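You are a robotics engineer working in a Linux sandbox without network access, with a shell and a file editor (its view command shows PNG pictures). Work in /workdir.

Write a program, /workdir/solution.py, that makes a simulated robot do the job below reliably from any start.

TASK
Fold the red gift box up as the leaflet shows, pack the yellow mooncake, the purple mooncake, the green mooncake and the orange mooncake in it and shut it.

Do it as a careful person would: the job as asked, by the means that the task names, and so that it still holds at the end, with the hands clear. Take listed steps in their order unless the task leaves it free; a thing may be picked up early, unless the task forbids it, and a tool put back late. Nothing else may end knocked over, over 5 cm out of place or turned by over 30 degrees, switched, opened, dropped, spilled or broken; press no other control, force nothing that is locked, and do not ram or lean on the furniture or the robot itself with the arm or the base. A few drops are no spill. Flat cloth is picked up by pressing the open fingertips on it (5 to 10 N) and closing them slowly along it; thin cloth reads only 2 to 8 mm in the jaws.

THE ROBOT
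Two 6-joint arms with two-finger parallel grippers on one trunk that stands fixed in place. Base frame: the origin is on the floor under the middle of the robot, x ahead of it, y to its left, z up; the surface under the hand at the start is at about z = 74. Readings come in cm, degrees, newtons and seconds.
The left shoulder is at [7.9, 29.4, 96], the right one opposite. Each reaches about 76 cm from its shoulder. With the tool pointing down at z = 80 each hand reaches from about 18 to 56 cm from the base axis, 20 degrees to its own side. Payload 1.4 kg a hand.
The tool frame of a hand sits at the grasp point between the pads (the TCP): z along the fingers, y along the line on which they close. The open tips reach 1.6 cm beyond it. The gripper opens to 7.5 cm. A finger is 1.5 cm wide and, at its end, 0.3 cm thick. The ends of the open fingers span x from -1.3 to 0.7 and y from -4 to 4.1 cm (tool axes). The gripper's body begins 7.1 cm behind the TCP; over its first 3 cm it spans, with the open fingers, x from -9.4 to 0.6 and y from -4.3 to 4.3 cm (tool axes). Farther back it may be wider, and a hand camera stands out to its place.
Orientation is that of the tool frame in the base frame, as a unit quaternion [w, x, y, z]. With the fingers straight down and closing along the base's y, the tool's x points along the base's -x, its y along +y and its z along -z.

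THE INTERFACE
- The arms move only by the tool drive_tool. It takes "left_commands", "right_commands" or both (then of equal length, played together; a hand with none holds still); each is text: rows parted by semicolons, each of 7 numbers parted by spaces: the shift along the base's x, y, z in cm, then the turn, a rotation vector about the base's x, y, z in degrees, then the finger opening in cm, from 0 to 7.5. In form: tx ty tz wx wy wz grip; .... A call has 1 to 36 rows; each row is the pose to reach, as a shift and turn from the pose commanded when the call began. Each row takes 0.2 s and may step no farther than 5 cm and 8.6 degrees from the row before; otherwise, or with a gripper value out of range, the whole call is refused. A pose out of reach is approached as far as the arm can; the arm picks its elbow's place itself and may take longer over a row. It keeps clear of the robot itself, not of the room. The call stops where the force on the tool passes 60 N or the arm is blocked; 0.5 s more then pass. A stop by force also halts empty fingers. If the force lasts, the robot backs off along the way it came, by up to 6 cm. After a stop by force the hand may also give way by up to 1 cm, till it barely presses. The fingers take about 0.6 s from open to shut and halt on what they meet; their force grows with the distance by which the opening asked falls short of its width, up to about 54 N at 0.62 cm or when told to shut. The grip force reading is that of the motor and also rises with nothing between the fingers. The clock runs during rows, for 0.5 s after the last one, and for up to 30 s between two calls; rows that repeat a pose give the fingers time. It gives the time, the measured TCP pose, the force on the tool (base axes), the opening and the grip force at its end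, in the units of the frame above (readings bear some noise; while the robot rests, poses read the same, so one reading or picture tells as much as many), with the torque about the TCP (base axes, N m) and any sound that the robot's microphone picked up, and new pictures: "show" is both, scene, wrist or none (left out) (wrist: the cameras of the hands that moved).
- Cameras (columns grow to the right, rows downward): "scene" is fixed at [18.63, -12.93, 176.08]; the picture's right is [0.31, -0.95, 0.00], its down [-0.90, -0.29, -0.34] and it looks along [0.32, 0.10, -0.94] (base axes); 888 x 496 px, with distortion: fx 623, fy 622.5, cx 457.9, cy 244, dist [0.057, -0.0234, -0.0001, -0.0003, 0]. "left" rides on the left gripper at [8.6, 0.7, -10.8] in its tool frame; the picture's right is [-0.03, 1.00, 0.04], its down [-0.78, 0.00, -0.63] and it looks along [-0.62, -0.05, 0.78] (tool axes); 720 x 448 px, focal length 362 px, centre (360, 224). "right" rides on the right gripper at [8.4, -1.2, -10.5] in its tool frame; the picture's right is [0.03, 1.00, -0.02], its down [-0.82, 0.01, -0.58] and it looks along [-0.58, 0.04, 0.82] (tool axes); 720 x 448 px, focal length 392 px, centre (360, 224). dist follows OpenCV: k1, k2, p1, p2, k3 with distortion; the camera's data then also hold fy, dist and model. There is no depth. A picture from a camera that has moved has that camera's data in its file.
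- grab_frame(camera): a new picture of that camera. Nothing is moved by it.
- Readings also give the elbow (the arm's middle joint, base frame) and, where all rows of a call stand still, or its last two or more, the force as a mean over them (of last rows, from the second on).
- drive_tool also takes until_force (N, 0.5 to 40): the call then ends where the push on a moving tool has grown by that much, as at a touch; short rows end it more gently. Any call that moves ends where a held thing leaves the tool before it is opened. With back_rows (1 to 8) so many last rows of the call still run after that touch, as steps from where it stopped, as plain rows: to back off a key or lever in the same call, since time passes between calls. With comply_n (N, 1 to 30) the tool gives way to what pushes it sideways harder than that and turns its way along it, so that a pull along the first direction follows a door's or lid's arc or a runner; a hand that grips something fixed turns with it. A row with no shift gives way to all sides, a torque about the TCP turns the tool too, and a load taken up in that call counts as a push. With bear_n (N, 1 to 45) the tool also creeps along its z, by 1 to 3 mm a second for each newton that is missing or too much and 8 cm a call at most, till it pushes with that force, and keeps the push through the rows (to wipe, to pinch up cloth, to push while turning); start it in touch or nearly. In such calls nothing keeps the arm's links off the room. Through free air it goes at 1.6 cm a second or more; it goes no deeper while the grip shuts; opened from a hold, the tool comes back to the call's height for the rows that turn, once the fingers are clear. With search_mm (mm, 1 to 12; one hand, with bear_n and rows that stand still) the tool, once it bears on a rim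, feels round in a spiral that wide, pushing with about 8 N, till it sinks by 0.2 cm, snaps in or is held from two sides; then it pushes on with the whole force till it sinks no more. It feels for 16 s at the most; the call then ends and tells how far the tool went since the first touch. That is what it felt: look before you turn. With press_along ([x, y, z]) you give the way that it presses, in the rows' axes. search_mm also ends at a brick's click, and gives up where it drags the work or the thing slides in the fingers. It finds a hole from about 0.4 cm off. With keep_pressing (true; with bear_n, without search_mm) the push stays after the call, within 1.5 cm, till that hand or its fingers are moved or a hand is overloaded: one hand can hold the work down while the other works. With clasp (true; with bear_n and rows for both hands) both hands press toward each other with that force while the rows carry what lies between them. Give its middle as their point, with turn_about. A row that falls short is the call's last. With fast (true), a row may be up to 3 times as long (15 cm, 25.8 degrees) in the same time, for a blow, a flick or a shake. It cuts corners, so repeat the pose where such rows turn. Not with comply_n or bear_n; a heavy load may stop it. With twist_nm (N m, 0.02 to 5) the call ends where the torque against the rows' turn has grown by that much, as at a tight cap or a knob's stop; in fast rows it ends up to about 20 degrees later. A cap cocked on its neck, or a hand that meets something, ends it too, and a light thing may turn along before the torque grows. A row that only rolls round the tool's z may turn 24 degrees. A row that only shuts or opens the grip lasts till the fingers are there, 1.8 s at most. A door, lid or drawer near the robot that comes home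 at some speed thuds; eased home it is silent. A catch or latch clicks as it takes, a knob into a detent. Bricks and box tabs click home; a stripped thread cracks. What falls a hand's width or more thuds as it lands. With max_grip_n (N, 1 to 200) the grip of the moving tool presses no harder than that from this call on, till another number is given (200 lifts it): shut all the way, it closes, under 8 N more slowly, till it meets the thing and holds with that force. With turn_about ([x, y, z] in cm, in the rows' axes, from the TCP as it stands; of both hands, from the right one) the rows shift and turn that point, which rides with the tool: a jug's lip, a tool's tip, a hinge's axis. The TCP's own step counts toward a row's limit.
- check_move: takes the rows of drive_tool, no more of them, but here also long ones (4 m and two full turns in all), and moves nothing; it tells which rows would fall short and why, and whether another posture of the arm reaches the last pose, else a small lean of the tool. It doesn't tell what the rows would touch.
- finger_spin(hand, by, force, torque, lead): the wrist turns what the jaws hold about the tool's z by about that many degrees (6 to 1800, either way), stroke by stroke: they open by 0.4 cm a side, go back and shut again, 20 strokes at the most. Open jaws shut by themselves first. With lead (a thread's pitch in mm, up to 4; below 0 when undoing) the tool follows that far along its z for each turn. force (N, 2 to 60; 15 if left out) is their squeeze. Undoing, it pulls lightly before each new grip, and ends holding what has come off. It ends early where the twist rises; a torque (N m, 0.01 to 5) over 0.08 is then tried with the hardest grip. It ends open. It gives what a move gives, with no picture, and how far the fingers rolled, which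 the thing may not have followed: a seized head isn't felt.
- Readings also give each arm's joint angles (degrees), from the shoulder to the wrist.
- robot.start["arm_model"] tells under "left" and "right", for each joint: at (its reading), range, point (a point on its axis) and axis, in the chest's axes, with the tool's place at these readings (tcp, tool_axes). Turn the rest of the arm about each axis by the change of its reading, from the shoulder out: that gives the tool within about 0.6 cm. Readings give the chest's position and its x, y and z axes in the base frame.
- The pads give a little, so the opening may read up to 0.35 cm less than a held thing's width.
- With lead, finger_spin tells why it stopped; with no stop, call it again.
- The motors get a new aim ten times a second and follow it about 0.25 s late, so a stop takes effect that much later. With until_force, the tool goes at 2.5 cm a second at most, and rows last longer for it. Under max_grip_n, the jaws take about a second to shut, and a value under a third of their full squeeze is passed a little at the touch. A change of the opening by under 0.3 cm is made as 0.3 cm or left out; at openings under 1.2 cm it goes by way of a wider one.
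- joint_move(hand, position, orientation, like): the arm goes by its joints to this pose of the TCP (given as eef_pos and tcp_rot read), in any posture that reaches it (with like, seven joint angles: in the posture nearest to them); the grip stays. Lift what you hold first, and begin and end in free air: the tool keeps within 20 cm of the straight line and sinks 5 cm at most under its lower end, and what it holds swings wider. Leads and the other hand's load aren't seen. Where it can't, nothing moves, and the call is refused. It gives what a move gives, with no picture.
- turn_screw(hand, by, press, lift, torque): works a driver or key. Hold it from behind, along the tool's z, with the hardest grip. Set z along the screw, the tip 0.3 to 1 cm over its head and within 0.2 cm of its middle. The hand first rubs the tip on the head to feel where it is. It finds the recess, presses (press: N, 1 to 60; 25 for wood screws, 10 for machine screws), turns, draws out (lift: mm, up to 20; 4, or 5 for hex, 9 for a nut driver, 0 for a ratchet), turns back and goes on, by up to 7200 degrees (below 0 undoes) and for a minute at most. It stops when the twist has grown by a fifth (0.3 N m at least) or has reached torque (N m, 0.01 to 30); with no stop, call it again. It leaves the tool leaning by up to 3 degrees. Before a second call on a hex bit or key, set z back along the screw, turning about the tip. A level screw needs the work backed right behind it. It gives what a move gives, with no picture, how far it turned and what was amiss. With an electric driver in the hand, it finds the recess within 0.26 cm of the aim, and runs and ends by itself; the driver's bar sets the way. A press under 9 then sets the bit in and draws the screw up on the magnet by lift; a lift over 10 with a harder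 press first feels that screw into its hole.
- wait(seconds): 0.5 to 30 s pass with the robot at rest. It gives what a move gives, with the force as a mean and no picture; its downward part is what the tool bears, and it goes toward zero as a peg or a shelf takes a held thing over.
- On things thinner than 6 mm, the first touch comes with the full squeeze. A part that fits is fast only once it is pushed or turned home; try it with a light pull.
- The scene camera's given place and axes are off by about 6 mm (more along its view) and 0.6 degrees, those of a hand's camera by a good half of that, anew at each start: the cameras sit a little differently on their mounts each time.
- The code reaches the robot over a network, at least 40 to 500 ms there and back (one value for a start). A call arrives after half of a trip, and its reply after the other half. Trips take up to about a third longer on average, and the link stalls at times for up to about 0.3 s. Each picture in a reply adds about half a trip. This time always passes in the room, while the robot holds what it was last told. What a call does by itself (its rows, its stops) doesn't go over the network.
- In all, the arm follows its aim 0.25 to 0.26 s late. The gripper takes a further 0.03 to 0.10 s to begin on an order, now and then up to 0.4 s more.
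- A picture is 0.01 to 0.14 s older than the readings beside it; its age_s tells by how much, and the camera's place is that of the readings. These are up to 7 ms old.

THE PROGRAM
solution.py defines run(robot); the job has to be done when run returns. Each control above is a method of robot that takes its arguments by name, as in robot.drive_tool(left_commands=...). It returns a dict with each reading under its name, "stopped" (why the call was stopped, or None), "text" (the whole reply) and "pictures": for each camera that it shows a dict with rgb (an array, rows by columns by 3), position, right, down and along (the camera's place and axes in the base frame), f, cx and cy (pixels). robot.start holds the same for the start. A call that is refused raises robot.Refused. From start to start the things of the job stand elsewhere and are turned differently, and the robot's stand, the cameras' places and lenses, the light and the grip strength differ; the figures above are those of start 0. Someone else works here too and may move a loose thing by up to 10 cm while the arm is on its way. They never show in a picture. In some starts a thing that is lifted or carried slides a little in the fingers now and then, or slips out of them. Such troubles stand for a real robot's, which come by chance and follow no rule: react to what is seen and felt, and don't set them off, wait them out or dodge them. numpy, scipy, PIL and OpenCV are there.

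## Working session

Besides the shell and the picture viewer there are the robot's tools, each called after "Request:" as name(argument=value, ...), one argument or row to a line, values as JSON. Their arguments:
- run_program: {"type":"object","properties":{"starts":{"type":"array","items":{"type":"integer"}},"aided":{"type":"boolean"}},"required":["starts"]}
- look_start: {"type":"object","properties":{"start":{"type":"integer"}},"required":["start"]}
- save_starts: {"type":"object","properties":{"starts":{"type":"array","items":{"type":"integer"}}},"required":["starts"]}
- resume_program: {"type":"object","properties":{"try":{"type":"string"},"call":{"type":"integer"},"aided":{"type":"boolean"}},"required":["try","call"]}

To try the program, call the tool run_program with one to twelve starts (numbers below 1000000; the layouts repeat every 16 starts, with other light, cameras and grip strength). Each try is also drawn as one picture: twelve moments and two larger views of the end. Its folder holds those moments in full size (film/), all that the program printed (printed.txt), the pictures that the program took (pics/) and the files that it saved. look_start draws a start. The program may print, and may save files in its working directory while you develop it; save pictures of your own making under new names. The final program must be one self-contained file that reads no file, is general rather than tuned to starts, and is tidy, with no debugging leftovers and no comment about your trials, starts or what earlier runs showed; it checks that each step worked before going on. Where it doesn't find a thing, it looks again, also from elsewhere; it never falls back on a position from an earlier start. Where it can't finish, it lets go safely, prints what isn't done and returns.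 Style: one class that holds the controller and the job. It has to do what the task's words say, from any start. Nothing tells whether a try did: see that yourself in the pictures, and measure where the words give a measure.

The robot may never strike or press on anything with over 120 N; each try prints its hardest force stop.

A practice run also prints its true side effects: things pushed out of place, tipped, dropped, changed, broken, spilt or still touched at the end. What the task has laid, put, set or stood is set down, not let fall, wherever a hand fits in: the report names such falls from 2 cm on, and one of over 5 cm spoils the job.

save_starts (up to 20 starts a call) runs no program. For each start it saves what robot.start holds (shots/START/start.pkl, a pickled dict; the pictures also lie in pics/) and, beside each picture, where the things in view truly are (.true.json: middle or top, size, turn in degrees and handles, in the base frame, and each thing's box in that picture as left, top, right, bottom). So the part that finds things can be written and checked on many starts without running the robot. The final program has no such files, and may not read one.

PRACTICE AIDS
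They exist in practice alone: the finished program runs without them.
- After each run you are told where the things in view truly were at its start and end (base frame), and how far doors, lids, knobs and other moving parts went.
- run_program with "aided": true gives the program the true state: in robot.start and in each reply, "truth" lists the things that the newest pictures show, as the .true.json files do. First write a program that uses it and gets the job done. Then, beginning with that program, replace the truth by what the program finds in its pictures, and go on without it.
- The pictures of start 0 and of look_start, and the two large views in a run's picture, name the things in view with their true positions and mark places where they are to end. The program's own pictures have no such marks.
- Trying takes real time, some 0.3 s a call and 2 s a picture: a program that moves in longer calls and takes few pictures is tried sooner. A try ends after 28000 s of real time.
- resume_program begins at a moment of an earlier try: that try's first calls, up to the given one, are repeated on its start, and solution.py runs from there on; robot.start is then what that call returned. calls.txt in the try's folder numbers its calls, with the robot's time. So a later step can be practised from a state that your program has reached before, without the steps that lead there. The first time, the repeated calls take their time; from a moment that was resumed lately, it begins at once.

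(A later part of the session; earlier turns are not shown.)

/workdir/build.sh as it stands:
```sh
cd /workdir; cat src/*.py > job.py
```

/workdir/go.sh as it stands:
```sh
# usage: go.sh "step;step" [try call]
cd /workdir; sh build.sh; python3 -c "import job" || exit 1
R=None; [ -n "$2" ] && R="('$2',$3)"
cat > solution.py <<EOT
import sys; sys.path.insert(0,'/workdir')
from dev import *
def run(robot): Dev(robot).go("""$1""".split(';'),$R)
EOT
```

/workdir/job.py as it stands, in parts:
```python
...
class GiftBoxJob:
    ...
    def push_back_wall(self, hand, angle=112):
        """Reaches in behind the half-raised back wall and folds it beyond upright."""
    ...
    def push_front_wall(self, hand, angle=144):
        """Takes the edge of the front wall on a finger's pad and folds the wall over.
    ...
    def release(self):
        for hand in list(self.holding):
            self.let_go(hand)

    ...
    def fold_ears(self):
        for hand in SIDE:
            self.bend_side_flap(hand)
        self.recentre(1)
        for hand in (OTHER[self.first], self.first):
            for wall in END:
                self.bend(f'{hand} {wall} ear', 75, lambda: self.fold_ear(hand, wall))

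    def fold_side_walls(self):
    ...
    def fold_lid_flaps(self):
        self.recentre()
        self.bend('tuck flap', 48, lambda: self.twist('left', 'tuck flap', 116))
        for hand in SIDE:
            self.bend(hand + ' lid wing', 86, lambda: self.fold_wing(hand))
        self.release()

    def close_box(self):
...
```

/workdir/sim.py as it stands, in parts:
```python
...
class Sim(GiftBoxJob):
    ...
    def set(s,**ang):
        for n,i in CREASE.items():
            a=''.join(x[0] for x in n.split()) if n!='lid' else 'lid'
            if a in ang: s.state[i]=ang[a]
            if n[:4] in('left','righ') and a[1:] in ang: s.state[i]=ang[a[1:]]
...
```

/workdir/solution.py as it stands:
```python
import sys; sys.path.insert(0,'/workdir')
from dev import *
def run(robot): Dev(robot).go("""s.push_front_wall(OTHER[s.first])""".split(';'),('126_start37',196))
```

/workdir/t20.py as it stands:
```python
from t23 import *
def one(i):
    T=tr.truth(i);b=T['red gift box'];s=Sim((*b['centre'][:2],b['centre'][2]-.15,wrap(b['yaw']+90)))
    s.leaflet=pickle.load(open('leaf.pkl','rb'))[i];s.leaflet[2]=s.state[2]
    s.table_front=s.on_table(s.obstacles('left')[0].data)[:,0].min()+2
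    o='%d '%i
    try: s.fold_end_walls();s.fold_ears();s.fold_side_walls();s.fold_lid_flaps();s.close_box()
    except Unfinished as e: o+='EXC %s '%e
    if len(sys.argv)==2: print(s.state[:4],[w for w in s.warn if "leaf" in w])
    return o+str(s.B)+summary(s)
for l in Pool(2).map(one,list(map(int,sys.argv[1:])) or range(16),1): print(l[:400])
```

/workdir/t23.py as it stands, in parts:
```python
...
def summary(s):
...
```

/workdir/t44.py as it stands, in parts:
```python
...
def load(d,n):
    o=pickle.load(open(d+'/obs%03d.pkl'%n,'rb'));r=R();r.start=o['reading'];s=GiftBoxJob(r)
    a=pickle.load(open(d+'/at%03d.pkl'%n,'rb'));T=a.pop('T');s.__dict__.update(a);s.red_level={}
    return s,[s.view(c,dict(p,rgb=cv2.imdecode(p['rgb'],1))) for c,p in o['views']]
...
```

```bash
cd /workdir && sh build.sh && time python3 t20.py 8 2>&1 | cut -c1-2500 | tail -5; python3 -c "
import pickle,numpy as np
np.set_printoptions(suppress=True,precision=0)
L=pickle.load(open('leaf.pkl','rb'))
for i in range(16): print(i,L[i])"
```

```text
[44.  -4.  73.6 15. ] ['Pool>__init__>_repopulate_pool>_repopulate_pool_static>start>_Popen>__init__>_launch>_bootstrap>run>worker>mapstar>one>fold_end_walls>bring_to>until>drag_blank>slide_box l leaf:-5.5', 'Pool>__init__>_repopulate_pool>_repopulate_pool_static>start>_Popen>__init__>_launch>_bootstrap>run>worker>mapstar>one>fold_end_walls>bring_to>until>drag_blank>slide_box l leaf:-5.5', 'Pool>__init__>_repopulate_pool>_repopulate_pool_static>start>_Popen>__init__>_launch>_bootstrap>run>worker>mapstar>one>fold_end_walls>bring_to>until>drag_blank l leaf:-9.6', 'Pool>__init__>_repopulate_pool>_repopulate_pool_static>start>_Popen>__init__>_launch>_bootstrap>run>worker>mapstar>one>fold_end_walls>bring_to>until>drag_blank>inspect>travel l leaf:-9.2',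 'Pool>__init__>_repopulate_pool>_repopulate_pool_static>start>_Popen>__init__>_launch>_bootstrap>run>worker>mapstar>one>fold_end_walls>bend>until>lift_back_wall>travel r leaf:-0.0', 'Pool>__init__>_repopulate_pool>_repopulate_pool_static>start>_Popen>__init__>_launch>_bootstrap>run>worker>mapstar>one>fold_end_walls>bend>until>lift_back_wall r leaf:-0.0', 'Pool>__init__>_repopulate_pool>_repopulate_pool_static>start>_Popen>__init__>_launch>_bootstrap>run>worker>mapstar>one>fold_end_walls>bring_to>until>slide_blank>slide_box r leaf:-1.4', 'Pool>__init__>_repopulate_pool>_repopulate_pool_static>start>_Popen>__init__>_launch>_bootstrap>run>worker>mapstar>one>fold_end_walls>bring_to>until>slide_blank>slide_box r leaf:-1.4', 'Pool>__init__>_repopulate_pool>_repopulate_pool_static>start>_Popen>__init__>_launch>_bootstrap>run>worker>mapstar>one>fold_end_walls>bring_to>until>slide_blank>leave_flap r leaf:-5.9', 'Pool>__init__>_repopulate_pool>_repopulate_pool_static>start>_Popen>__init__>_launch>_bootstrap>run>worker>mapstar>one>fold_end_walls>bring_to>until>slide_blank>inspect>travel r leaf:-3.6', 'Pool>__init__>_repopulate_pool>_repopulate_pool_static>start>_Popen>__init__>_launch>_bootstrap>run>worker>mapstar>one>fold_end_walls>bend>until>push_back_wall>travel r leaf:-6.7 miss 0.1cm 21deg', 'Pool>__init__>_repopulate_pool>_repopulate_pool_static>start>_Popen>__init__>_launch>_bootstrap>run>worker>mapstar>one>fold_end_walls>bend>until>push_back_wall r leaf:-6.2', 'Pool>__init__>_repopulate_pool>_repopulate_pool_static>start>_Popen>__init__>_launch>_bootstrap>run>worker>mapstar>one>fold_end_walls>bend>until>push_back_wall r leaf:-7.4 miss 0.0cm 10deg', 'Pool>__init__>_repopulate_pool>_repopulate_pool_static>start>_Popen>
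8 [[43, 4, -3], [43, -4, 12], [44, -4, 15], [44, -4, 15], [44, -4, 15], [44, -4, 15], [44, -4, 15], [44, -4, 15], [44, -4, 15]]drag_blank:l leaf-9.6 | inspect:l leaf-9.2 | lever:r deg16 | slide_blank:r leaf-1.4 | leave_flap:r leaf-5.9 | inspect:r leaf-5.1 | push_back_wall:r leaf-7.4 | push_back_wall:r deg10 | take_flap:r leaf-2.3 | push_front_wall:r leaf-2.5 | push_front_wall:l cmd-1.0 | fold_ear:
0 [72.  4. 74. -0.]
1 [ 62. -10.  73. -13.]
2 [62. 12. 75. 18.]
3 [ 76. -10.  75.  -0.]
4 [ 68.  -8.  73. -14.]
5 [ 68. -12.  75. -10.]
6 [80. 24. 73. 13.]
7 [78. 26. 75. 15.]
8 [ 46. -42.  74. -39.]
9 [68. 18. 74.  8.]
10 [74.  4. 74.  3.]
11 [82. 10. 75. -0.]
12 [ 72. -18.  73.  -7.]
13 [64. 12. 75.  4.]
14 [76.  4. 73.  3.]
15 [ 64. -10.  74.   2.]
real	0m17.349s
user	0m17.201s
sys	0m0.082s
```

```bash
cd /workdir && cat > t47.py <<'E'
from t23 import *
import itertools
def one(p):
    L=pickle.load(open('leaf.pkl','rb'))[8];L[2]=74
    s=Sim((p[0],p[1],74,p[2]),bw=40,llw=25,rlw=25,liw=20,riw=20);s.leaflet=L;s.table_front=-48;s.slide_box=lambda *a:0;s.bench=lambda *a:s.state[:4].copy()
    ex=''
    for f in ("s.push_back_wall('left')","s.release();s.set(bw=40);s.push_back_wall('right')","s.release();s.push_front_wall('left')","s.set(fw=0);s.push_front_wall('right')",'s.fold_ears()','s.fold_side_walls()','s.fold_lid_flaps()','s.close_box()'):
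        try: exec(f)
        except Unfinished as e: ex+=' EXC '+f[-22:]
    return str(p)+ex+' '+summary(s)
if __name__=='__main__':
    P=[eval(a) for a in sys.argv[1:]] or list(itertools.product((36,39,42),(-14,-9,-4,1),(-30,-20,-10,0)))
    with open('t47.out','w') as f:
        for l in map(one,P): print(l,file=f,flush=True)
E
sh go.sh "$(python3 -c 'import dev;print(dev.ALL)');s.clear_hands()"; cp job.py /tmp/job_132.py; (nohup python3 t47.py > /tmp/t47.log 2>&1 &); cat solution.py; nproc
```

```text
import sys; sys.path.insert(0,'/workdir')
from dev import *
def run(robot): Dev(robot).go("""s.survey();s.make_room();s.fold_end_walls();s.fold_ears();s.fold_side_walls();s.pack_cakes();s.fold_lid_flaps();s.close_box();s.clear_hands()""".split(';'),None)
2
```

Request:
run_program(
  starts=[34,36,37,44,45,32,42,43,49,54,55,57],
  aided=true,
)

```text
start 34: the program ran to its end; ended at 2341 s after 1208 calls; force stops 0; side effects: none; picture: runs/132_start34/film.png
truly, at the start (base frame, cm): red gift box middle [31.3, 3.1, 75.1], turned -77.0 degrees; yellow mooncake middle [47.7, -17.3, 76.1], turned -56.0 degrees; red gift box inside top [31.7, 3.2, 75.2], turned -77.0 degrees; purple mooncake middle [26.5, 32.5, 76.1], turned -9.0 degrees; green mooncake middle [37.4, -28.9, 76.1], turned -58.0 degrees; orange mooncake middle [45.0, 39.2, 76.1], turned -109.0 degrees; red gift box right front ear middle [24.8, -11.0, 75.1], turned to -0.0 degrees (shut 90.0, open 0.0); red gift box right outer wall middle [34.2, -9.6, 75.1], turned to 0.0 degrees (shut 90.0, open 0.0); red gift box front wall middle [22.0, 1.0, 75.1], turned to 0.0 degrees (shut 90.0, open 0.0); red gift box right wall top middle [34.9, -13.0, 75.1], turned to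 0.0 degrees (shut 90.0, open 0.0); red gift box right inner wall middle [35.7, -16.3, 75.1], turned to 0.0 degrees (shut 90.0, open 0.0); red gift box left wall top middle [27.6, 19.2, 75.1], turned to 0.0 degrees (shut 90.0, open 0.0); red gift box left outer wall middle [28.4, 15.8, 75.1], turned to 0.0 degrees (shut 90.0, open 0.0); red gift box left inner wall middle [26.8, 22.5, 75.1], turned to 0.0 degrees (shut 90.0, open 0.0); red gift box right back ear middle [43.2, -6.8, 75.1], turned to 0.0 degrees (shut 90.0, open 0.0); red gift box left back ear middle [37.7, 17.3, 75.1], turned to 0.0 degrees (shut 90.0, open 0.0)
truly, at the end (base frame, cm): red gift box middle [43.5, -4.8, 75.1], turned -80.0 degrees; red gift box right wall top middle [45.1, -14.1, 81.3], turned to 93.7 degrees (shut 90.0, open 0.0); red gift box right outer wall middle [45.2, -14.5, 78.2], turned to 89.6 degrees (shut 90.0, open 0.0); red gift box right inner wall middle [45.0, -13.8, 78.2], turned to 85.6 degrees (shut 90.0, open 0.0); red gift box right lid wing middle [44.9, -13.0, 78.8], turned to 97.5 degrees (shut 90.0, open 0.0); red gift box left wall top middle [41.8, 4.6, 81.4], turned to 90.4 degrees (shut 90.0, open 0.0); red gift box front wall middle [37.1, -5.9, 78.2], turned to 89.3 degrees (shut 90.0, open 0.0); red gift box tuck flap middle [37.4, -5.8, 78.1], turned to 88.1 degrees (shut 90.0, open 0.0); red gift box lid middle [43.5, -4.8, 81.1], turned to 91.5 degrees (shut 90.0, open 0.0); red gift box left outer wall middle [41.7, 4.9, 78.2], turned to 89.6 degrees (shut 90.0, open 0.0); red gift box left inner wall middle [41.9, 4.2, 78.3], turned to 89.0 degrees (shut 90.0, open 0.0); red gift box left lid wing middle [42.0, 3.5, 78.8], turned to 97.2 degrees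 (shut 90.0, open 0.0); red gift box back wall middle [49.7, -3.7, 78.2], turned to 90.6 degrees (shut 90.0, open 0.0); leaflet middle [70.9, 14.2, 88.2], turned -74.0 degrees
truly, parts that move: red gift box right front ear turns from 90 (shut) to 0 (open) degrees: -0 at the start, -12.3 to 147.1 on the way, 89.6 at the end; red gift box right outer wall turns from 90 (shut) to 0 (open) degrees: 0 at the start, -0.1 to 90.5 on the way, 89.6 at the end; red gift box front wall turns from 90 (shut) to 0 (open) degrees: 0 at the start, 0 to 140.8 on the way, 89.3 at the end; red gift box right wall top turns from 90 (shut) to 0 (open) degrees: 0 at the start, 0 to 94.9 on the way, 93.7 at the end; red gift box right inner wall turns from 90 (shut) to 0 (open) degrees: 0 at the start, 0 to 136.4 on the way, 85.6 at the end; red gift box left wall top turns from 90 (shut) to 0 (open) degrees: 0 at the start, 0 to 95 on the way, 90.4 at the end; red gift box left outer wall turns from 90 (shut) to 0 (open) degrees: 0 at the start, -0.1 to 90.5 on the way, 89.6 at the end; red gift box left inner wall turns from 90 (shut) to 0 (open) degrees: 0 at the start, 0 to 139.7 on the way, 89 at the end
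In trying to fold the front wall, the left hand was stopped: row 1 (row 1: the arm would meet the other arm; short by 0.9 cm and 5.0 degrees).
In drawing back, the left hand was stopped: row 1 (row 1: the arm would meet the other arm; short by 2.7 cm and 2.0 degrees).
In trying to pack the orange mooncake, the orange mooncake cannot be picked up.

start 36: the program ran to its end; ended at 1408 s after 855 calls; force stops 0; side effects: none; picture: runs/132_start36/film.png
truly, at the start (base frame, cm): red gift box middle [37.2, 1.9, 73.3], turned -87.0 degrees; yellow mooncake middle [52.5, 18.7, 74.3], turned -144.0 degrees; red gift box inside top [37.6, 1.9, 73.4], turned -87.0 degrees; purple mooncake middle [40.0, -32.6, 74.3], turned 38.0 degrees; green mooncake middle [28.5, -21.5, 74.3], turned 18.0 degrees; orange mooncake middle [44.8, 35.9, 74.3], turned -119.0 degrees; red gift box right front ear middle [28.4, -10.9, 73.3], turned to -0.0 degrees (shut 90.0, open 0.0); red gift box right outer wall middle [37.8, -11.1, 73.3], turned to 0.0 degrees (shut 90.0, open 0.0); red gift box right wall top middle [38.0, -14.6, 73.3], turned to 0.0 degrees (shut 90.0, open 0.0); red gift box right inner wall middle [38.2, -18.0, 73.3], turned to 0.0 degrees (shut 90.0, open 0.0); red gift box left front ear middle [27.3, 13.8, 73.3], turned to -0.0 degrees (shut 90.0, open 0.0); red gift box left outer wall middle [36.6, 14.9, 73.3], turned to 0.0 degrees (shut 90.0, open 0.0); red gift box front wall middle [27.7, 1.4, 73.3], turned to 0.0 degrees (shut 90.0, open 0.0); red gift box left wall top middle [36.5, 18.3, 73.3], turned to 0.0 degrees (shut 90.0, open 0.0); red gift box left inner wall middle [36.3, 21.8, 73.3], turned to 0.0 degrees (shut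 90.0, open 0.0); red gift box right back ear middle [47.2, -10.0, 73.3], turned to 0.0 degrees (shut 90.0, open 0.0)
truly, at the end (base frame, cm): red gift box right wall top middle [44.7, -10.2, 79.5], turned to 93.7 degrees (shut 90.0, open 0.0); red gift box left wall top middle [47.0, 8.7, 79.6], turned to 86.6 degrees (shut 90.0, open 0.0); red gift box right outer wall middle [44.6, -10.5, 76.4], turned to 89.6 degrees (shut 90.0, open 0.0); red gift box right inner wall middle [44.7, -9.8, 76.4], turned to 85.6 degrees (shut 90.0, open 0.0); red gift box right lid wing middle [44.8, -9.0, 77.0], turned to 97.7 degrees (shut 90.0, open 0.0); red gift box left outer wall middle [47.1, 9.1, 76.4], turned to 89.6 degrees (shut 90.0, open 0.0); red gift box left inner wall middle [47.0, 8.4, 76.5], turned to 92.8 degrees (shut 90.0, open 0.0); red gift box left lid wing middle [46.9, 7.6, 77.0], turned to 98.5 degrees (shut 90.0, open 0.0); red gift box front wall middle [39.5, 0.1, 76.4], turned to 89.4 degrees (shut 90.0, open 0.0); red gift box lid middle [45.9, -0.7, 79.3], turned to 91.3 degrees (shut 90.0, open 0.0); red gift box tuck flap middle [39.8, 0.0, 76.3], turned to 88.3 degrees (shut 90.0, open 0.0); red gift box back wall middle [52.1, -1.5, 76.4], turned to 90.8 degrees (shut 90.0, open 0.0)
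truly, parts that move: red gift box right front ear turns from 90 (shut) to 0 (open) degrees: -0 at the start, -12 to 156.7 on the way, 89.6 at the end; red gift box right outer wall turns from 90 (shut) to 0 (open) degrees: 0 at the start, -0.1 to 90.5 on the way, 89.6 at the end; red gift box right wall top turns from 90 (shut) to 0 (open) degrees: 0 at the start, -0.5 to 95 on the way, 93.7 at the end; red gift box right inner wall turns from 90 (shut) to 0 (open) degrees: 0 at the start, 0 to 140.2 on the way, 85.6 at the end; red gift box left front ear turns from 90 (shut) to 0 (open) degrees: -0 at the start, -12 to 151.5 on the way, 89.6 at the end; red gift box left outer wall turns from 90 (shut) to 0 (open) degrees: 0 at the start, -0.1 to 91.2 on the way, 89.6 at the end; red gift box front wall turns from 90 (shut) to 0 (open) degrees: 0 at the start, 0 to 140.6 on the way, 89.4 at the end; red gift box left wall top turns from 90 (shut) to 0 (open) degrees: 0 at the start, -0.4 to 91 on the way, 86.6 at the end

start 37: the program ran to its end; ended at 1401 s after 865 calls; force stops 0; side effects: none; picture: runs/132_start37/film.png
truly, at the start (base frame, cm): red gift box middle [32.4, -5.8, 75.0], turned -108.0 degrees; yellow mooncake middle [38.5, 33.1, 76.0], turned -167.0 degrees; red gift box inside top [32.7, -5.9, 75.1], turned -108.0 degrees; purple mooncake middle [34.0, -49.9, 76.0], turned 70.0 degrees; green mooncake middle [47.4, -32.9, 76.0], turned -75.0 degrees; orange mooncake middle [50.1, 15.8, 76.0], turned 141.0 degrees; red gift box left front ear middle [27.2, 8.9, 75.0], turned to -0.0 degrees (shut 90.0, open 0.0); red gift box right wall top middle [27.2, -21.5, 75.0], turned to 0.0 degrees (shut 90.0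, open 0.0); red gift box right back ear middle [37.5, -20.5, 75.0], turned to 0.0 degrees (shut 90.0, open 0.0); red gift box right inner wall middle [26.2, -24.7, 75.0], turned to 0.0 degrees (shut 90.0, open 0.0); red gift box right outer wall middle [28.3, -18.2, 75.0], turned to 0.0 degrees (shut 90.0, open 0.0); red gift box front wall middle [23.3, -2.9, 75.0], turned to 0.0 degrees (shut 90.0, open 0.0); red gift box left outer wall middle [36.4, 6.5, 75.0], turned to 0.0 degrees (shut 90.0, open 0.0); red gift box left wall top middle [37.5, 9.9, 75.0], turned to 0.0 degrees (shut 90.0, open 0.0); red gift box left inner wall middle [38.5, 13.1, 75.0], turned to 0.0 degrees (shut 90.0, open 0.0); red gift box right lid wing middle [47.1, -22.2, 75.0], turned to 0.0 degrees (shut 90.0, open 0.0)
truly, at the end (base frame, cm): red gift box right wall top middle [42.5, -10.6, 81.3], turned to 91.2 degrees (shut 90.0, open 0.0); red gift box right outer wall middle [42.5, -10.9, 78.1], turned to 89.6 degrees (shut 90.0, open 0.0); red gift box right inner wall middle [42.6, -10.2, 78.2], turned to 88.2 degrees (shut 90.0, open 0.0); red gift box right lid wing middle [42.7, -9.5, 78.7], turned to 97.5 degrees (shut 90.0, open 0.0); red gift box left wall top middle [44.2, 8.4, 81.3], turned to 87.8 degrees (shut 90.0, open 0.0); red gift box left outer wall middle [44.3, 8.7, 78.1], turned to 89.6 degrees (shut 90.0, open 0.0); red gift box left lid wing middle [44.2, 7.2, 78.7], turned to 98.5 degrees (shut 90.0, open 0.0); red gift box lid middle [43.5, -1.1, 81.0], turned to 91.5 degrees (shut 90.0, open 0.0); red gift box front wall middle [37.0, -0.5, 78.1], turned to 89.4 degrees (shut 90.0, open 0.0); red gift box tuck flap middle [37.3, -0.5, 78.0], turned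 to 88.1 degrees (shut 90.0, open 0.0); red gift box back wall middle [49.7, -1.7, 78.1], turned to 90.6 degrees (shut 90.0, open 0.0)
truly, parts that move: red gift box left front ear turns from 90 (shut) to 0 (open) degrees: -0 at the start, -6 to 146.7 on the way, 89.6 at the end; red gift box right wall top turns from 90 (shut) to 0 (open) degrees: 0 at the start, -0.4 to 94.7 on the way, 91.2 at the end; red gift box right back ear turns from 90 (shut) to 0 (open) degrees: 0 at the start, 0 to 143.1 on the way, 89.6 at the end; red gift box right inner wall turns from 90 (shut) to 0 (open) degrees: 0 at the start, 0 to 139.9 on the way, 88.2 at the end; red gift box right outer wall turns from 90 (shut) to 0 (open) degrees: 0 at the start, -0.1 to 90.4 on the way, 89.6 at the end; red gift box front wall turns from 90 (shut) to 0 (open) degrees: 0 at the start, 0 to 137.7 on the way, 89.4 at the end; red gift box left outer wall turns from 90 (shut) to 0 (open) degrees: 0 at the start, -0.1 to 91.7 on the way, 89.6 at the end; red gift box left wall top turns from 90 (shut) to 0 (open) degrees: 0 at the start, 0 to 91.7 on the way, 87.8 at the end

start 44: the program ran to its end; ended at 1554 s after 886 calls; force stops 0; side effects: none; picture: runs/132_start44/film.png
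truly, at the start (base frame, cm): red gift box middle [38.4, -12.4, 73.5], turned -102.0 degrees; yellow mooncake middle [43.1, -43.5, 74.6], turned -4.0 degrees; red gift box inside top [38.8, -12.4, 73.7], turned -102.0 degrees; purple mooncake middle [56.1, -36.7, 74.6], turned 115.0 degrees; green mooncake middle [43.2, 21.2, 74.6], turned 161.0 degrees; orange mooncake middle [50.8, 20.9, 74.6], turned 80.0 degrees; red gift box left front ear middle [31.6, 1.6, 73.5], turned to -0.0 degrees (shut 90.0, open 0.0); red gift box left inner wall middle [42.4, 7.2, 73.5], turned to 0.0 degrees (shut 90.0, open 0.0); red gift box left wall top middle [41.7, 3.8, 73.5], turned to 0.0 degrees (shut 90.0, open 0.0); red gift box left outer wall middle [41.0, 0.4, 73.5], turned to 0.0 degrees (shut 90.0, open 0.0); red gift box front wall middle [29.0, -10.5, 73.5], turned to 0.0 degrees (shut 90.0, open 0.0); red gift box right front ear middle [26.7, -22.6, 73.5], turned to -0.0 degrees (shut 90.0, open 0.0); red gift box left back ear middle [50.1, -2.1, 73.5], turned to 0.0 degrees (shut 90.0, open 0.0); red gift box right outer wall middle [35.8, -25.1, 73.5], turned to 0.0 degrees (shut 90.0, open 0.0); red gift box right wall top middle [35.1, -28.5, 73.5], turned to 0.0 degrees (shut 90.0, open 0.0); red gift box right inner wall middle [34.4, -31.9, 73.5], turned to 0.0 degrees (shut 90.0, open 0.0)
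truly, at the end (base frame, cm): red gift box middle [46.2, -0.6, 73.5], turned -92.0 degrees; red gift box right wall top middle [45.8, -10.1, 79.8], turned to 93.7 degrees (shut 90.0, open 0.0); red gift box left wall top middle [46.5, 8.9, 79.8], turned to 91.3 degrees (shut 90.0, open 0.0); red gift box right outer wall middle [45.8, -10.5, 76.7], turned to 89.6 degrees (shut 90.0, open 0.0); red gift box left front ear middle [43.0, 9.0, 76.6], turned to 89.6 degrees (shut 90.0, open 0.0); red gift box right inner wall middle [45.8, -9.8, 76.7], turned to 85.6 degrees (shut 90.0, open 0.0); red gift box right lid wing middle [45.9, -9.0, 77.3], turned to 98.8 degrees (shut 90.0, open 0.0); red gift box left outer wall middle [46.5, 9.2, 76.7], turned to 89.6 degrees (shut 90.0, open 0.0); red gift box left inner wall middle [46.5, 8.5, 76.7], turned to 88.1 degrees (shut 90.0, open 0.0); red gift box left lid wing middle [46.5, 7.8, 77.3], turned to 96.7 degrees (shut 90.0, open 0.0); red gift box lid middle [46.2, -0.6, 79.6], turned to 91.1 degrees (shut 90.0, open 0.0); red gift box front wall middle [39.7, -0.4, 76.6], turned to 89.4 degrees (shut 90.0, open 0.0); red gift box tuck flap middle [40.0, -0.4, 76.5], turned to 88.4 degrees (shut 90.0, open 0.0); red gift box back wall middle [52.5, -0.9, 76.7], turned to 91.0 degrees (shut 90.0, open 0.0)
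truly, parts that move: red gift box left front ear turns from 90 (shut) to 0 (open) degrees: -0 at the start, -0.6 to 149.5 on the way, 89.6 at the end; red gift box left inner wall turns from 90 (shut) to 0 (open) degrees: 0 at the start, -0.1 to 139.3 on the way, 88.1 at the end; red gift box left wall top turns from 90 (shut) to 0 (open) degrees: 0 at the start, -0.4 to 95 on the way, 91.3 at the end; red gift box left outer wall turns from 90 (shut) to 0 (open) degrees: 0 at the start, -0.1 to 90.5 on the way, 89.6 at the end; red gift box front wall turns from 90 (shut) to 0 (open) degrees: 0 at the start, 0 to 139 on the way, 89.4 at the end; red gift box right front ear turns from 90 (shut) to 0 (open) degrees: -0 at the start, -8.5 to 147.5 on the way, 89.6 at the end; red gift box left back ear turns from 90 (shut) to 0 (open) degrees: 0 at the start, 0 to 143.3 on the way, 89.6 at the end; red gift box right outer wall turns from 90 (shut) to 0 (open) degrees: 0 at the start, -0.1 to 92.1 on the way, 89.6 at the end

start 45: the program ran to its end; ended at 1654 s after 899 calls; force stops 0; side effects: none; picture: runs/132_start45/film.png
truly, at the start (base frame, cm): red gift box middle [31.5, 10.6, 75.1], turned -76.0 degrees; yellow mooncake middle [36.3, -15.9, 76.2], turned 18.0 degrees; red gift box inside top [31.9, 10.7, 75.2], turned -76.0 degrees; purple mooncake middle [47.4, 48.1, 76.2], turned 107.0 degrees; green mooncake middle [48.5, -11.9, 76.2], turned 15.0 degrees; orange mooncake middle [40.7, 34.5, 76.2], turned 62.0 degrees; red gift box right front ear middle [25.3, -3.6, 75.1], turned to -0.0 degrees (shut 90.0, open 0.0); red gift box right outer wall middle [34.6, -2.0, 75.1], turned to 0.0 degrees (shut 90.0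, open 0.0); red gift box right wall top middle [35.5, -5.4, 75.1], turned to 0.0 degrees (shut 90.0, open 0.0); red gift box left wall top middle [27.6, 26.6, 75.1], turned to 0.0 degrees (shut 90.0, open 0.0); red gift box left outer wall middle [28.4, 23.3, 75.1], turned to 0.0 degrees (shut 90.0, open 0.0); red gift box front wall middle [22.3, 8.4, 75.1], turned to 0.0 degrees (shut 90.0, open 0.0); red gift box left inner wall middle [26.8, 30.0, 75.1], turned to 0.0 degrees (shut 90.0, open 0.0); red gift box right inner wall middle [36.3, -8.7, 75.1], turned to 0.0 degrees (shut 90.0, open 0.0); red gift box left back ear middle [37.7, 24.9, 75.1], turned to 0.0 degrees (shut 90.0, open 0.0); red gift box left front ear middle [19.4, 20.4, 75.1], turned to -0.0 degrees (shut 90.0, open 0.0)
truly, at the end (base frame, cm): red gift box middle [45.0, 0.7, 75.1], turned -84.0 degrees; red gift box left wall top middle [44.0, 10.1, 81.4], turned to 91.4 degrees (shut 90.0, open 0.0); red gift box left outer wall middle [44.0, 10.5, 78.2], turned to 89.6 degrees (shut 90.0, open 0.0); red gift box right wall top middle [45.9, -8.8, 81.4], turned to 93.6 degrees (shut 90.0, open 0.0); red gift box left inner wall middle [44.1, 9.8, 78.3], turned to 88.0 degrees (shut 90.0, open 0.0); red gift box left lid wing middle [44.2, 9.0, 78.8], turned to 99.3 degrees (shut 90.0, open 0.0); red gift box right outer wall middle [45.9, -9.1, 78.2], turned to 89.6 degrees (shut 90.0, open 0.0); red gift box right inner wall middle [45.9, -8.4, 78.2], turned to 85.7 degrees (shut 90.0, open 0.0); red gift box right lid wing middle [45.8, -7.6, 78.8], turned to 98.7 degrees (shut 90.0, open 0.0); red gift box lid middle [45.0, 0.7, 81.1], turned to 91.5 degrees (shut 90.0, open 0.0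); red gift box front wall middle [38.6, 0.0, 78.2], turned to 89.4 degrees (shut 90.0, open 0.0); red gift box tuck flap middle [38.9, 0.1, 78.1], turned to 88.1 degrees (shut 90.0, open 0.0); red gift box back wall middle [51.3, 1.3, 78.2], turned to 90.6 degrees (shut 90.0, open 0.0)
truly, parts that move: red gift box right front ear turns from 90 (shut) to 0 (open) degrees: -0 at the start, -19.2 to 146.8 on the way, 89.6 at the end; red gift box right outer wall turns from 90 (shut) to 0 (open) degrees: 0 at the start, -0.1 to 90.5 on the way, 89.6 at the end; red gift box right wall top turns from 90 (shut) to 0 (open) degrees: 0 at the start, -0.4 to 94.7 on the way, 93.6 at the end; red gift box left wall top turns from 90 (shut) to 0 (open) degrees: 0 at the start, -0.2 to 95 on the way, 91.4 at the end; red gift box left outer wall turns from 90 (shut) to 0 (open) degrees: 0 at the start, -0.1 to 90.5 on the way, 89.6 at the end; red gift box front wall turns from 90 (shut) to 0 (open) degrees: 0 at the start, 0 to 143.3 on the way, 89.4 at the end; red gift box left inner wall turns from 90 (shut) to 0 (open) degrees: 0 at the start, -0.3 to 140 on the way, 88 at the end; red gift box right inner wall turns from 90 (shut) to 0 (open) degrees: 0 at the start, -0.4 to 133.3 on the way, 85.7 at the end

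start 32: the program ran to its end; ended at 1420 s after 811 calls; force stops 0; side effects: none; picture: runs/132_start32/film.png
truly, at the start (base frame, cm): red gift box middle [41.1, 4.8, 74.2], turned -88.0 degrees; yellow mooncake middle [48.2, 31.4, 75.2], turned -49.0 degrees; red gift box inside top [41.5, 4.8, 74.3], turned -88.0 degrees; purple mooncake middle [59.1, -26.0, 75.2], turned -62.0 degrees; green mooncake middle [50.7, 41.9, 75.2], turned 158.0 degrees; orange mooncake middle [30.7, -20.9, 75.2], turned 83.0 degrees; red gift box left outer wall middle [40.7, 17.8, 74.2], turned to 0.0 degrees (shut 90.0, open 0.0); red gift box left wall top middle [40.6, 21.3, 74.2], turned to 0.0 degrees (shut 90.0, open 0.0); red gift box left front ear middle [31.3, 16.9, 74.2], turned to -0.0 degrees (shut 90.0, open 0.0); red gift box left inner wall middle [40.5, 24.7, 74.2], turned to 0.0 degrees (shut 90.0, open 0.0); red gift box left back ear middle [50.1, 17.4, 74.2], turned to 0.0 degrees (shut 90.0, open 0.0); red gift box front wall middle [31.6, 4.5, 74.2], turned to 0.0 degrees (shut 90.0, open 0.0); red gift box right front ear middle [32.0, -7.8, 74.2], turned to -0.0 degrees (shut 90.0, open 0.0); red gift box back wall middle [50.6, 5.1, 74.2], turned to -0.0 degrees (shut 90.0, open 0.0); red gift box left lid wing middle [59.8, 16.4, 74.2], turned to 0.0 degrees (shut 90.0, open 0.0); red gift box right outer wall middle [41.5, -8.2, 74.2], turned to 0.0 degrees (shut 90.0, open 0.0)
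truly, at the end (base frame, cm): red gift box middle [44.7, 1.7, 74.2], turned -90.0 degrees; red gift box left wall top middle [44.6, 11.2, 80.5], turned to 90.5 degrees (shut 90.0, open 0.0); red gift box left outer wall middle [44.6, 11.6, 77.4], turned to 89.6 degrees (shut 90.0, open 0.0); red gift box left inner wall middle [44.7, 10.9, 77.4], turned to 88.8 degrees (shut 90.0, open 0.0); red gift box left lid wing middle [44.7, 10.1, 77.9], turned to 98.9 degrees (shut 90.0, open 0.0); red gift box right wall top middle [44.8, -7.8, 80.5], turned to 93.7 degrees (shut 90.0, open 0.0); red gift box right outer wall middle [44.8, -8.1, 77.4], turned to 89.6 degrees (shut 90.0, open 0.0); red gift box right inner wall middle [44.8, -7.4, 77.3], turned to 85.7 degrees (shut 90.0, open 0.0); red gift box right lid wing middle [44.8, -6.7, 77.9], turned to 97.0 degrees (shut 90.0, open 0.0); red gift box lid middle [44.8, 1.7, 80.3], turned to 91.3 degrees (shut 90.0, open 0.0); red gift box front wall middle [38.3, 1.7, 77.3], turned to 89.5 degrees (shut 90.0, open 0.0); red gift box tuck flap middle [38.6, 1.7, 77.2], turned to 88.2 degrees (shut 90.0, open 0.0); red gift box back wall middle [51.1, 1.8, 77.4], turned to 90.8 degrees (shut 90.0, open 0.0)
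truly, parts that move: red gift box left outer wall turns from 90 (shut) to 0 (open) degrees: 0 at the start, -0.1 to 91.7 on the way, 89.6 at the end; red gift box left wall top turns from 90 (shut) to 0 (open) degrees: 0 at the start, -0.3 to 94.2 on the way, 90.5 at the end; red gift box left front ear turns from 90 (shut) to 0 (open) degrees: -0 at the start, -12.3 to 146.9 on the way, 89.6 at the end; red gift box left inner wall turns from 90 (shut) to 0 (open) degrees: 0 at the start, -0.2 to 135 on the way, 88.8 at the end; red gift box left back ear turns from 90 (shut) to 0 (open) degrees: 0 at the start, 0 to 151.4 on the way, 89.6 at the end; red gift box front wall turns from 90 (shut) to 0 (open) degrees: 0 at the start, 0 to 140.7 on the way, 89.5 at the end; red gift box right front ear turns from 90 (shut) to 0 (open) degrees: -0 at the start, -0.2 to 151.6 on the way, 89.6 at the end; red gift box back wall turns from 90 (shut) to 0 (open) degrees: -0 at the start, -0 to 108.9 on the way, 90.8 at the end

start 42: the program ran to its end; ended at 1474 s after 885 calls; force stops 0; side effects: none; picture: runs/132_start42/film.png
truly, at the start (base frame, cm): red gift box middle [39.6, -2.0, 74.6], turned -65.0 degrees; yellow mooncake middle [38.3, -30.8, 75.6], turned -17.0 degrees; red gift box inside top [40.0, -1.8, 74.7], turned -65.0 degrees; purple mooncake middle [59.1, -28.2, 75.6], turned -82.0 degrees; green mooncake middle [42.0, 27.1, 75.6], turned 94.0 degrees; orange mooncake middle [51.6, 26.8, 75.6], turned -147.0 degrees; red gift box front wall middle [31.0, -6.0, 74.6], turned to 0.0 degrees (shut 90.0, open 0.0); red gift box right front ear middle [36.4, -17.2, 74.6], turned to -0.0 degrees (shut 90.0, open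 0.0); red gift box left wall top middle [32.6, 13.0, 74.6], turned to 0.0 degrees (shut 90.0, open 0.0); red gift box left inner wall middle [31.2, 16.1, 74.6], turned to 0.0 degrees (shut 90.0, open 0.0); red gift box left outer wall middle [34.1, 9.8, 74.6], turned to 0.0 degrees (shut 90.0, open 0.0); red gift box right outer wall middle [45.2, -13.7, 74.6], turned to 0.0 degrees (shut 90.0, open 0.0); red gift box left front ear middle [25.9, 5.2, 74.6], turned to -0.0 degrees (shut 90.0, open 0.0); red gift box right wall top middle [46.6, -16.9, 74.6], turned to 0.0 degrees (shut 90.0, open 0.0); red gift box left back ear middle [42.9, 13.2, 74.6], turned to 0.0 degrees (shut 90.0, open 0.0); red gift box right inner wall middle [48.1, -20.0, 74.6], turned to 0.0 degrees (shut 90.0, open 0.0)
truly, at the end (base frame, cm): red gift box middle [46.0, -0.8, 74.6], turned -92.0 degrees; red gift box right wall top middle [45.8, -10.3, 80.9], turned to 93.8 degrees (shut 90.0, open 0.0); red gift box left wall top middle [46.3, 8.7, 80.9], turned to 83.4 degrees (shut 90.0, open 0.0); red gift box right outer wall middle [45.7, -10.6, 77.8], turned to 89.6 degrees (shut 90.0, open 0.0); red gift box left outer wall middle [46.3, 9.1, 77.8], turned to 89.6 degrees (shut 90.0, open 0.0); red gift box right inner wall middle [45.8, -9.9, 77.7], turned to 85.5 degrees (shut 90.0, open 0.0); red gift box right lid wing middle [45.8, -9.2, 78.3], turned to 97.0 degrees (shut 90.0, open 0.0); red gift box left inner wall middle [46.3, 8.4, 77.9], turned to 95.9 degrees (shut 90.0, open 0.0); red gift box left lid wing middle [46.3, 7.6, 78.3], turned to 97.3 degrees (shut 90.0, open 0.0); red gift box front wall middle [39.6, -0.6, 77.7], turned to 89.4 degrees (shut 90.0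, open 0.0); red gift box tuck flap middle [39.9, -0.6, 77.6], turned to 88.4 degrees (shut 90.0, open 0.0); red gift box lid middle [46.1, -0.8, 80.7], turned to 91.2 degrees (shut 90.0, open 0.0); red gift box back wall middle [52.4, -1.0, 77.8], turned to 90.9 degrees (shut 90.0, open 0.0)
truly, parts that move: red gift box front wall turns from 90 (shut) to 0 (open) degrees: 0 at the start, 0 to 140.2 on the way, 89.4 at the end; red gift box right front ear turns from 90 (shut) to 0 (open) degrees: -0 at the start, -11.2 to 151.2 on the way, 89.6 at the end; red gift box left wall top turns from 90 (shut) to 0 (open) degrees: 0 at the start, -0.3 to 88.6 on the way, 83.4 at the end; red gift box left inner wall turns from 90 (shut) to 0 (open) degrees: 0 at the start, 0 to 137.4 on the way, 95.9 at the end; red gift box left outer wall turns from 90 (shut) to 0 (open) degrees: 0 at the start, -0.1 to 90.9 on the way, 89.6 at the end; red gift box right outer wall turns from 90 (shut) to 0 (open) degrees: 0 at the start, -0.1 to 90.5 on the way, 89.6 at the end; red gift box left front ear turns from 90 (shut) to 0 (open) degrees: -0 at the start, -11.2 to 152.9 on the way, 89.6 at the end; red gift box right wall top turns from 90 (shut) to 0 (open) degrees: 0 at the start, 0 to 95 on the way, 93.8 at the end

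start 43: the program ran to its end; ended at 1601 s after 846 calls; force stops 0; side effects: none; picture: runs/132_start43/film.png
truly, at the start (base frame, cm): red gift box middle [45.4, 11.4, 74.9], turned -70.0 degrees; yellow mooncake middle [41.2, 40.2, 75.9], turned -82.0 degrees; red gift box inside top [45.8, 11.5, 75.0], turned -70.0 degrees; purple mooncake middle [48.7, -27.0, 75.9], turned -24.0 degrees; green mooncake middle [58.0, 44.9, 75.9], turned 175.0 degrees; orange mooncake middle [48.0, -18.7, 75.9], turned -123.0 degrees; red gift box left inner wall middle [38.6, 30.1, 74.9], turned to 0.0 degrees (shut 90.0, open 0.0); red gift box left wall top middle [39.8, 26.8, 74.9], turned to 0.0 degrees (shut 90.0, open 0.0); red gift box left front ear middle [32.3, 19.7, 74.9], turned to -0.0 degrees (shut 90.0, open 0.0); red gift box left outer wall middle [41.0, 23.6, 74.9], turned to 0.0 degrees (shut 90.0, open 0.0); door middle [-13.5, 74.3, 100.6], turned to 0.0 degrees (shut 0.0, open 100.0); red gift box left back ear middle [50.0, 26.2, 74.9], turned to 0.0 degrees (shut 90.0, open 0.0); red gift box right front ear middle [40.8, -3.5, 74.9], turned to -0.0 degrees (shut 90.0, open 0.0)
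truly, at the end (base frame, cm): red gift box right wall top middle [45.2, -10.6, 81.1], turned to 93.7 degrees (shut 90.0, open 0.0); red gift box left wall top middle [44.5, 8.5, 81.2], turned to 90.0 degrees (shut 90.0, open 0.0); red gift box right outer wall middle [45.3, -10.9, 78.0], turned to 89.6 degrees (shut 90.0, open 0.0); red gift box right inner wall middle [45.2, -10.2, 78.0], turned to 85.7 degrees (shut 90.0, open 0.0); red gift box right lid wing middle [45.2, -9.4, 78.6], turned to 99.2 degrees (shut 90.0, open 0.0); red gift box left outer wall middle [44.4, 8.8, 78.0], turned to 89.6 degrees (shut 90.0, open 0.0); red gift box left lid wing middle [44.6, 7.4, 78.6], turned to 97.3 degrees (shut 90.0, open 0.0); red gift box front wall middle [38.4, -1.3, 78.0], turned to 89.5 degrees (shut 90.0, open 0.0); red gift box tuck flap middle [38.7, -1.3, 77.9], turned to 88.1 degrees (shut 90.0, open 0.0); red gift box lid middle [44.9, -1.0, 80.9], turned to 91.4 degrees (shut 90.0, open 0.0); red gift box back wall middle [51.2, -0.8, 78.0], turned to 90.7 degrees (shut 90.0, open 0.0)
truly, parts that move: red gift box left inner wall turns from 90 (shut) to 0 (open) degrees: 0 at the start, -0.5 to 129.3 on the way, 89.3 at the end; red gift box left wall top turns from 90 (shut) to 0 (open) degrees: 0 at the start, 0 to 93.6 on the way, 90 at the end; red gift box left front ear turns from 90 (shut) to 0 (open) degrees: -0 at the start, -2.2 to 149.7 on the way, 89.6 at the end; red gift box left outer wall turns from 90 (shut) to 0 (open) degrees: 0 at the start, -0.1 to 91.5 on the way, 89.6 at the end; door turns from 0 (shut) to 100 (open) degrees: 0 at the start, 0 to 0 on the way, 0 at the end; red gift box left back ear turns from 90 (shut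) to 0 (open) degrees: 0 at the start, 0 to 149.9 on the way, 89.6 at the end; red gift box right front ear turns from 90 (shut) to 0 (open) degrees: -0 at the start, -1.3 to 149.4 on the way, 89.6 at the end; red gift box right inner wall turns from 90 (shut) to 0 (open) degrees: 0 at the start, 0 to 140.6 on the way, 85.7 at the end

start 49: the program ran to its end; ended at 673 s after 362 calls; force stops 0; side effects: none; picture: runs/132_start49/film.png
truly, at the start (base frame, cm): red gift box middle [30.5, -1.2, 73.3], turned -144.0 degrees; yellow mooncake middle [48.1, -42.2, 74.3], turned -24.0 degrees; red gift box inside top [30.7, -1.5, 73.5], turned -144.0 degrees; purple mooncake middle [36.5, 33.5, 74.3], turned 79.0 degrees; green mooncake middle [40.3, -34.8, 74.3], turned 64.0 degrees; orange mooncake middle [59.5, 36.4, 74.3], turned -41.0 degrees; red gift box left front ear middle [34.9, 13.7, 73.3], turned to -0.0 degrees (shut 90.0, open 0.0); red gift box left outer wall middle [41.0, 6.5, 73.3], turned to 0.0 degrees (shut 90.0, open 0.0); red gift box left wall top middle [43.8, 8.6, 73.3], turned to 0.0 degrees (shut 90.0, open 0.0); red gift box left inner wall middle [46.6, 10.6, 73.3], turned to 0.0 degrees (shut 90.0, open 0.0); red gift box right back ear middle [26.1, -16.1, 73.3], turned to 0.0 degrees (shut 90.0, open 0.0); red gift box front wall middle [24.9, 6.5, 73.3], turned to 0.0 degrees (shut 90.0, open 0.0); red gift box right lid wing middle [32.9, -23.1, 73.3], turned to 0.0 degrees (shut 90.0, open 0.0); red gift box back wall middle [36.2, -8.9, 73.3], turned to -0.0 degrees (shut 90.0, open 0.0); red gift box right outer wall middle [20.0, -8.9, 73.3], turned to 0.0 degrees (shut 90.0, open 0.0); red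 gift box lid middle [41.7, -16.5, 73.3], turned to -0.0 degrees (shut 90.0, open 0.0)
truly, at the end (base frame, cm): red gift box middle [52.3, 4.1, 73.3], turned -87.0 degrees; yellow mooncake middle [48.1, -42.2, 74.3], turned -24.0 degrees; red gift box inside top [52.7, 4.1, 73.5], turned -87.0 degrees; purple mooncake middle [44.5, 44.8, 74.3], turned 21.0 degrees; green mooncake middle [40.3, -53.5, 74.3], turned -34.0 degrees; orange mooncake middle [59.5, 36.4, 74.3], turned -41.0 degrees; red gift box left outer wall middle [51.6, 17.0, 73.4], turned to 0.2 degrees (shut 90.0, open 0.0); red gift box left front ear middle [42.3, 15.9, 73.3], turned to 0.1 degrees (shut 90.0, open 0.0); red gift box front wall middle [42.8, 3.6, 73.3], turned to 0.0 degrees (shut 90.0, open 0.0); red gift box left wall top middle [51.5, 20.5, 73.4], turned to 1.0 degrees (shut 90.0, open 0.0); red gift box left back ear middle [59.8, 16.8, 75.8], turned to 1.0 degrees (shut 90.0, open 0.0); red gift box back wall middle [60.6, 4.5, 75.9], turned to 54.3 degrees (shut 90.0, open 0.0); red gift box left inner wall middle [51.3, 23.6, 74.8], turned to 26.7 degrees (shut 90.0, open 0.0); red gift box left lid wing middle [65.2, 15.7, 83.9], turned to 13.8 degrees (shut 90.0, open 0.0); red gift box lid middle [66.2, 4.8, 83.4], turned to -1.6 degrees (shut 90.0, open 0.0); red gift box right front ear middle [43.6, -8.8, 73.4], turned to 1.3 degrees (shut 90.0, open 0.0)
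truly, parts that move: red gift box left front ear turns from 90 (shut) to 0 (open) degrees: -0 at the start, -0 to 0.1 on the way, 0.1 at the end; red gift box left outer wall turns from 90 (shut) to 0 (open) degrees: 0 at the start, -0.1 to 2.2 on the way, 0.2 at the end; red gift box left wall top turns from 90 (shut) to 0 (open) degrees: 0 at the start, -0.3 to 2.8 on the way, 1 at the end; red gift box left inner wall turns from 90 (shut) to 0 (open) degrees: 0 at the start, 0 to 52.4 on the way, 26.7 at the end; red gift box right back ear turns from 90 (shut) to 0 (open) degrees: 0 at the start, 0 to 0 on the way, 0 at the end; red gift box front wall turns from 90 (shut) to 0 (open) degrees: 0 at the start, 0 to 14.4 on the way, 0 at the end; red gift box right lid wing turns from 90 (shut) to 0 (open) degrees: 0 at the start, 0 to 0.1 on the way, 0.1 at the end; red gift box back wall turns from 90 (shut) to 0 (open) degrees: -0 at the start, -0.2 to 116 on the way, 54.3 at the end
In trying to fold the front wall, the right hand was stopped: row 1 (row 1: the arm would meet the other arm; short by 1.7 cm and 6.0 degrees).

start 54: the program ran to its end; ended at 646 s after 376 calls; force stops 0; side effects: none; picture: runs/132_start54/film.png
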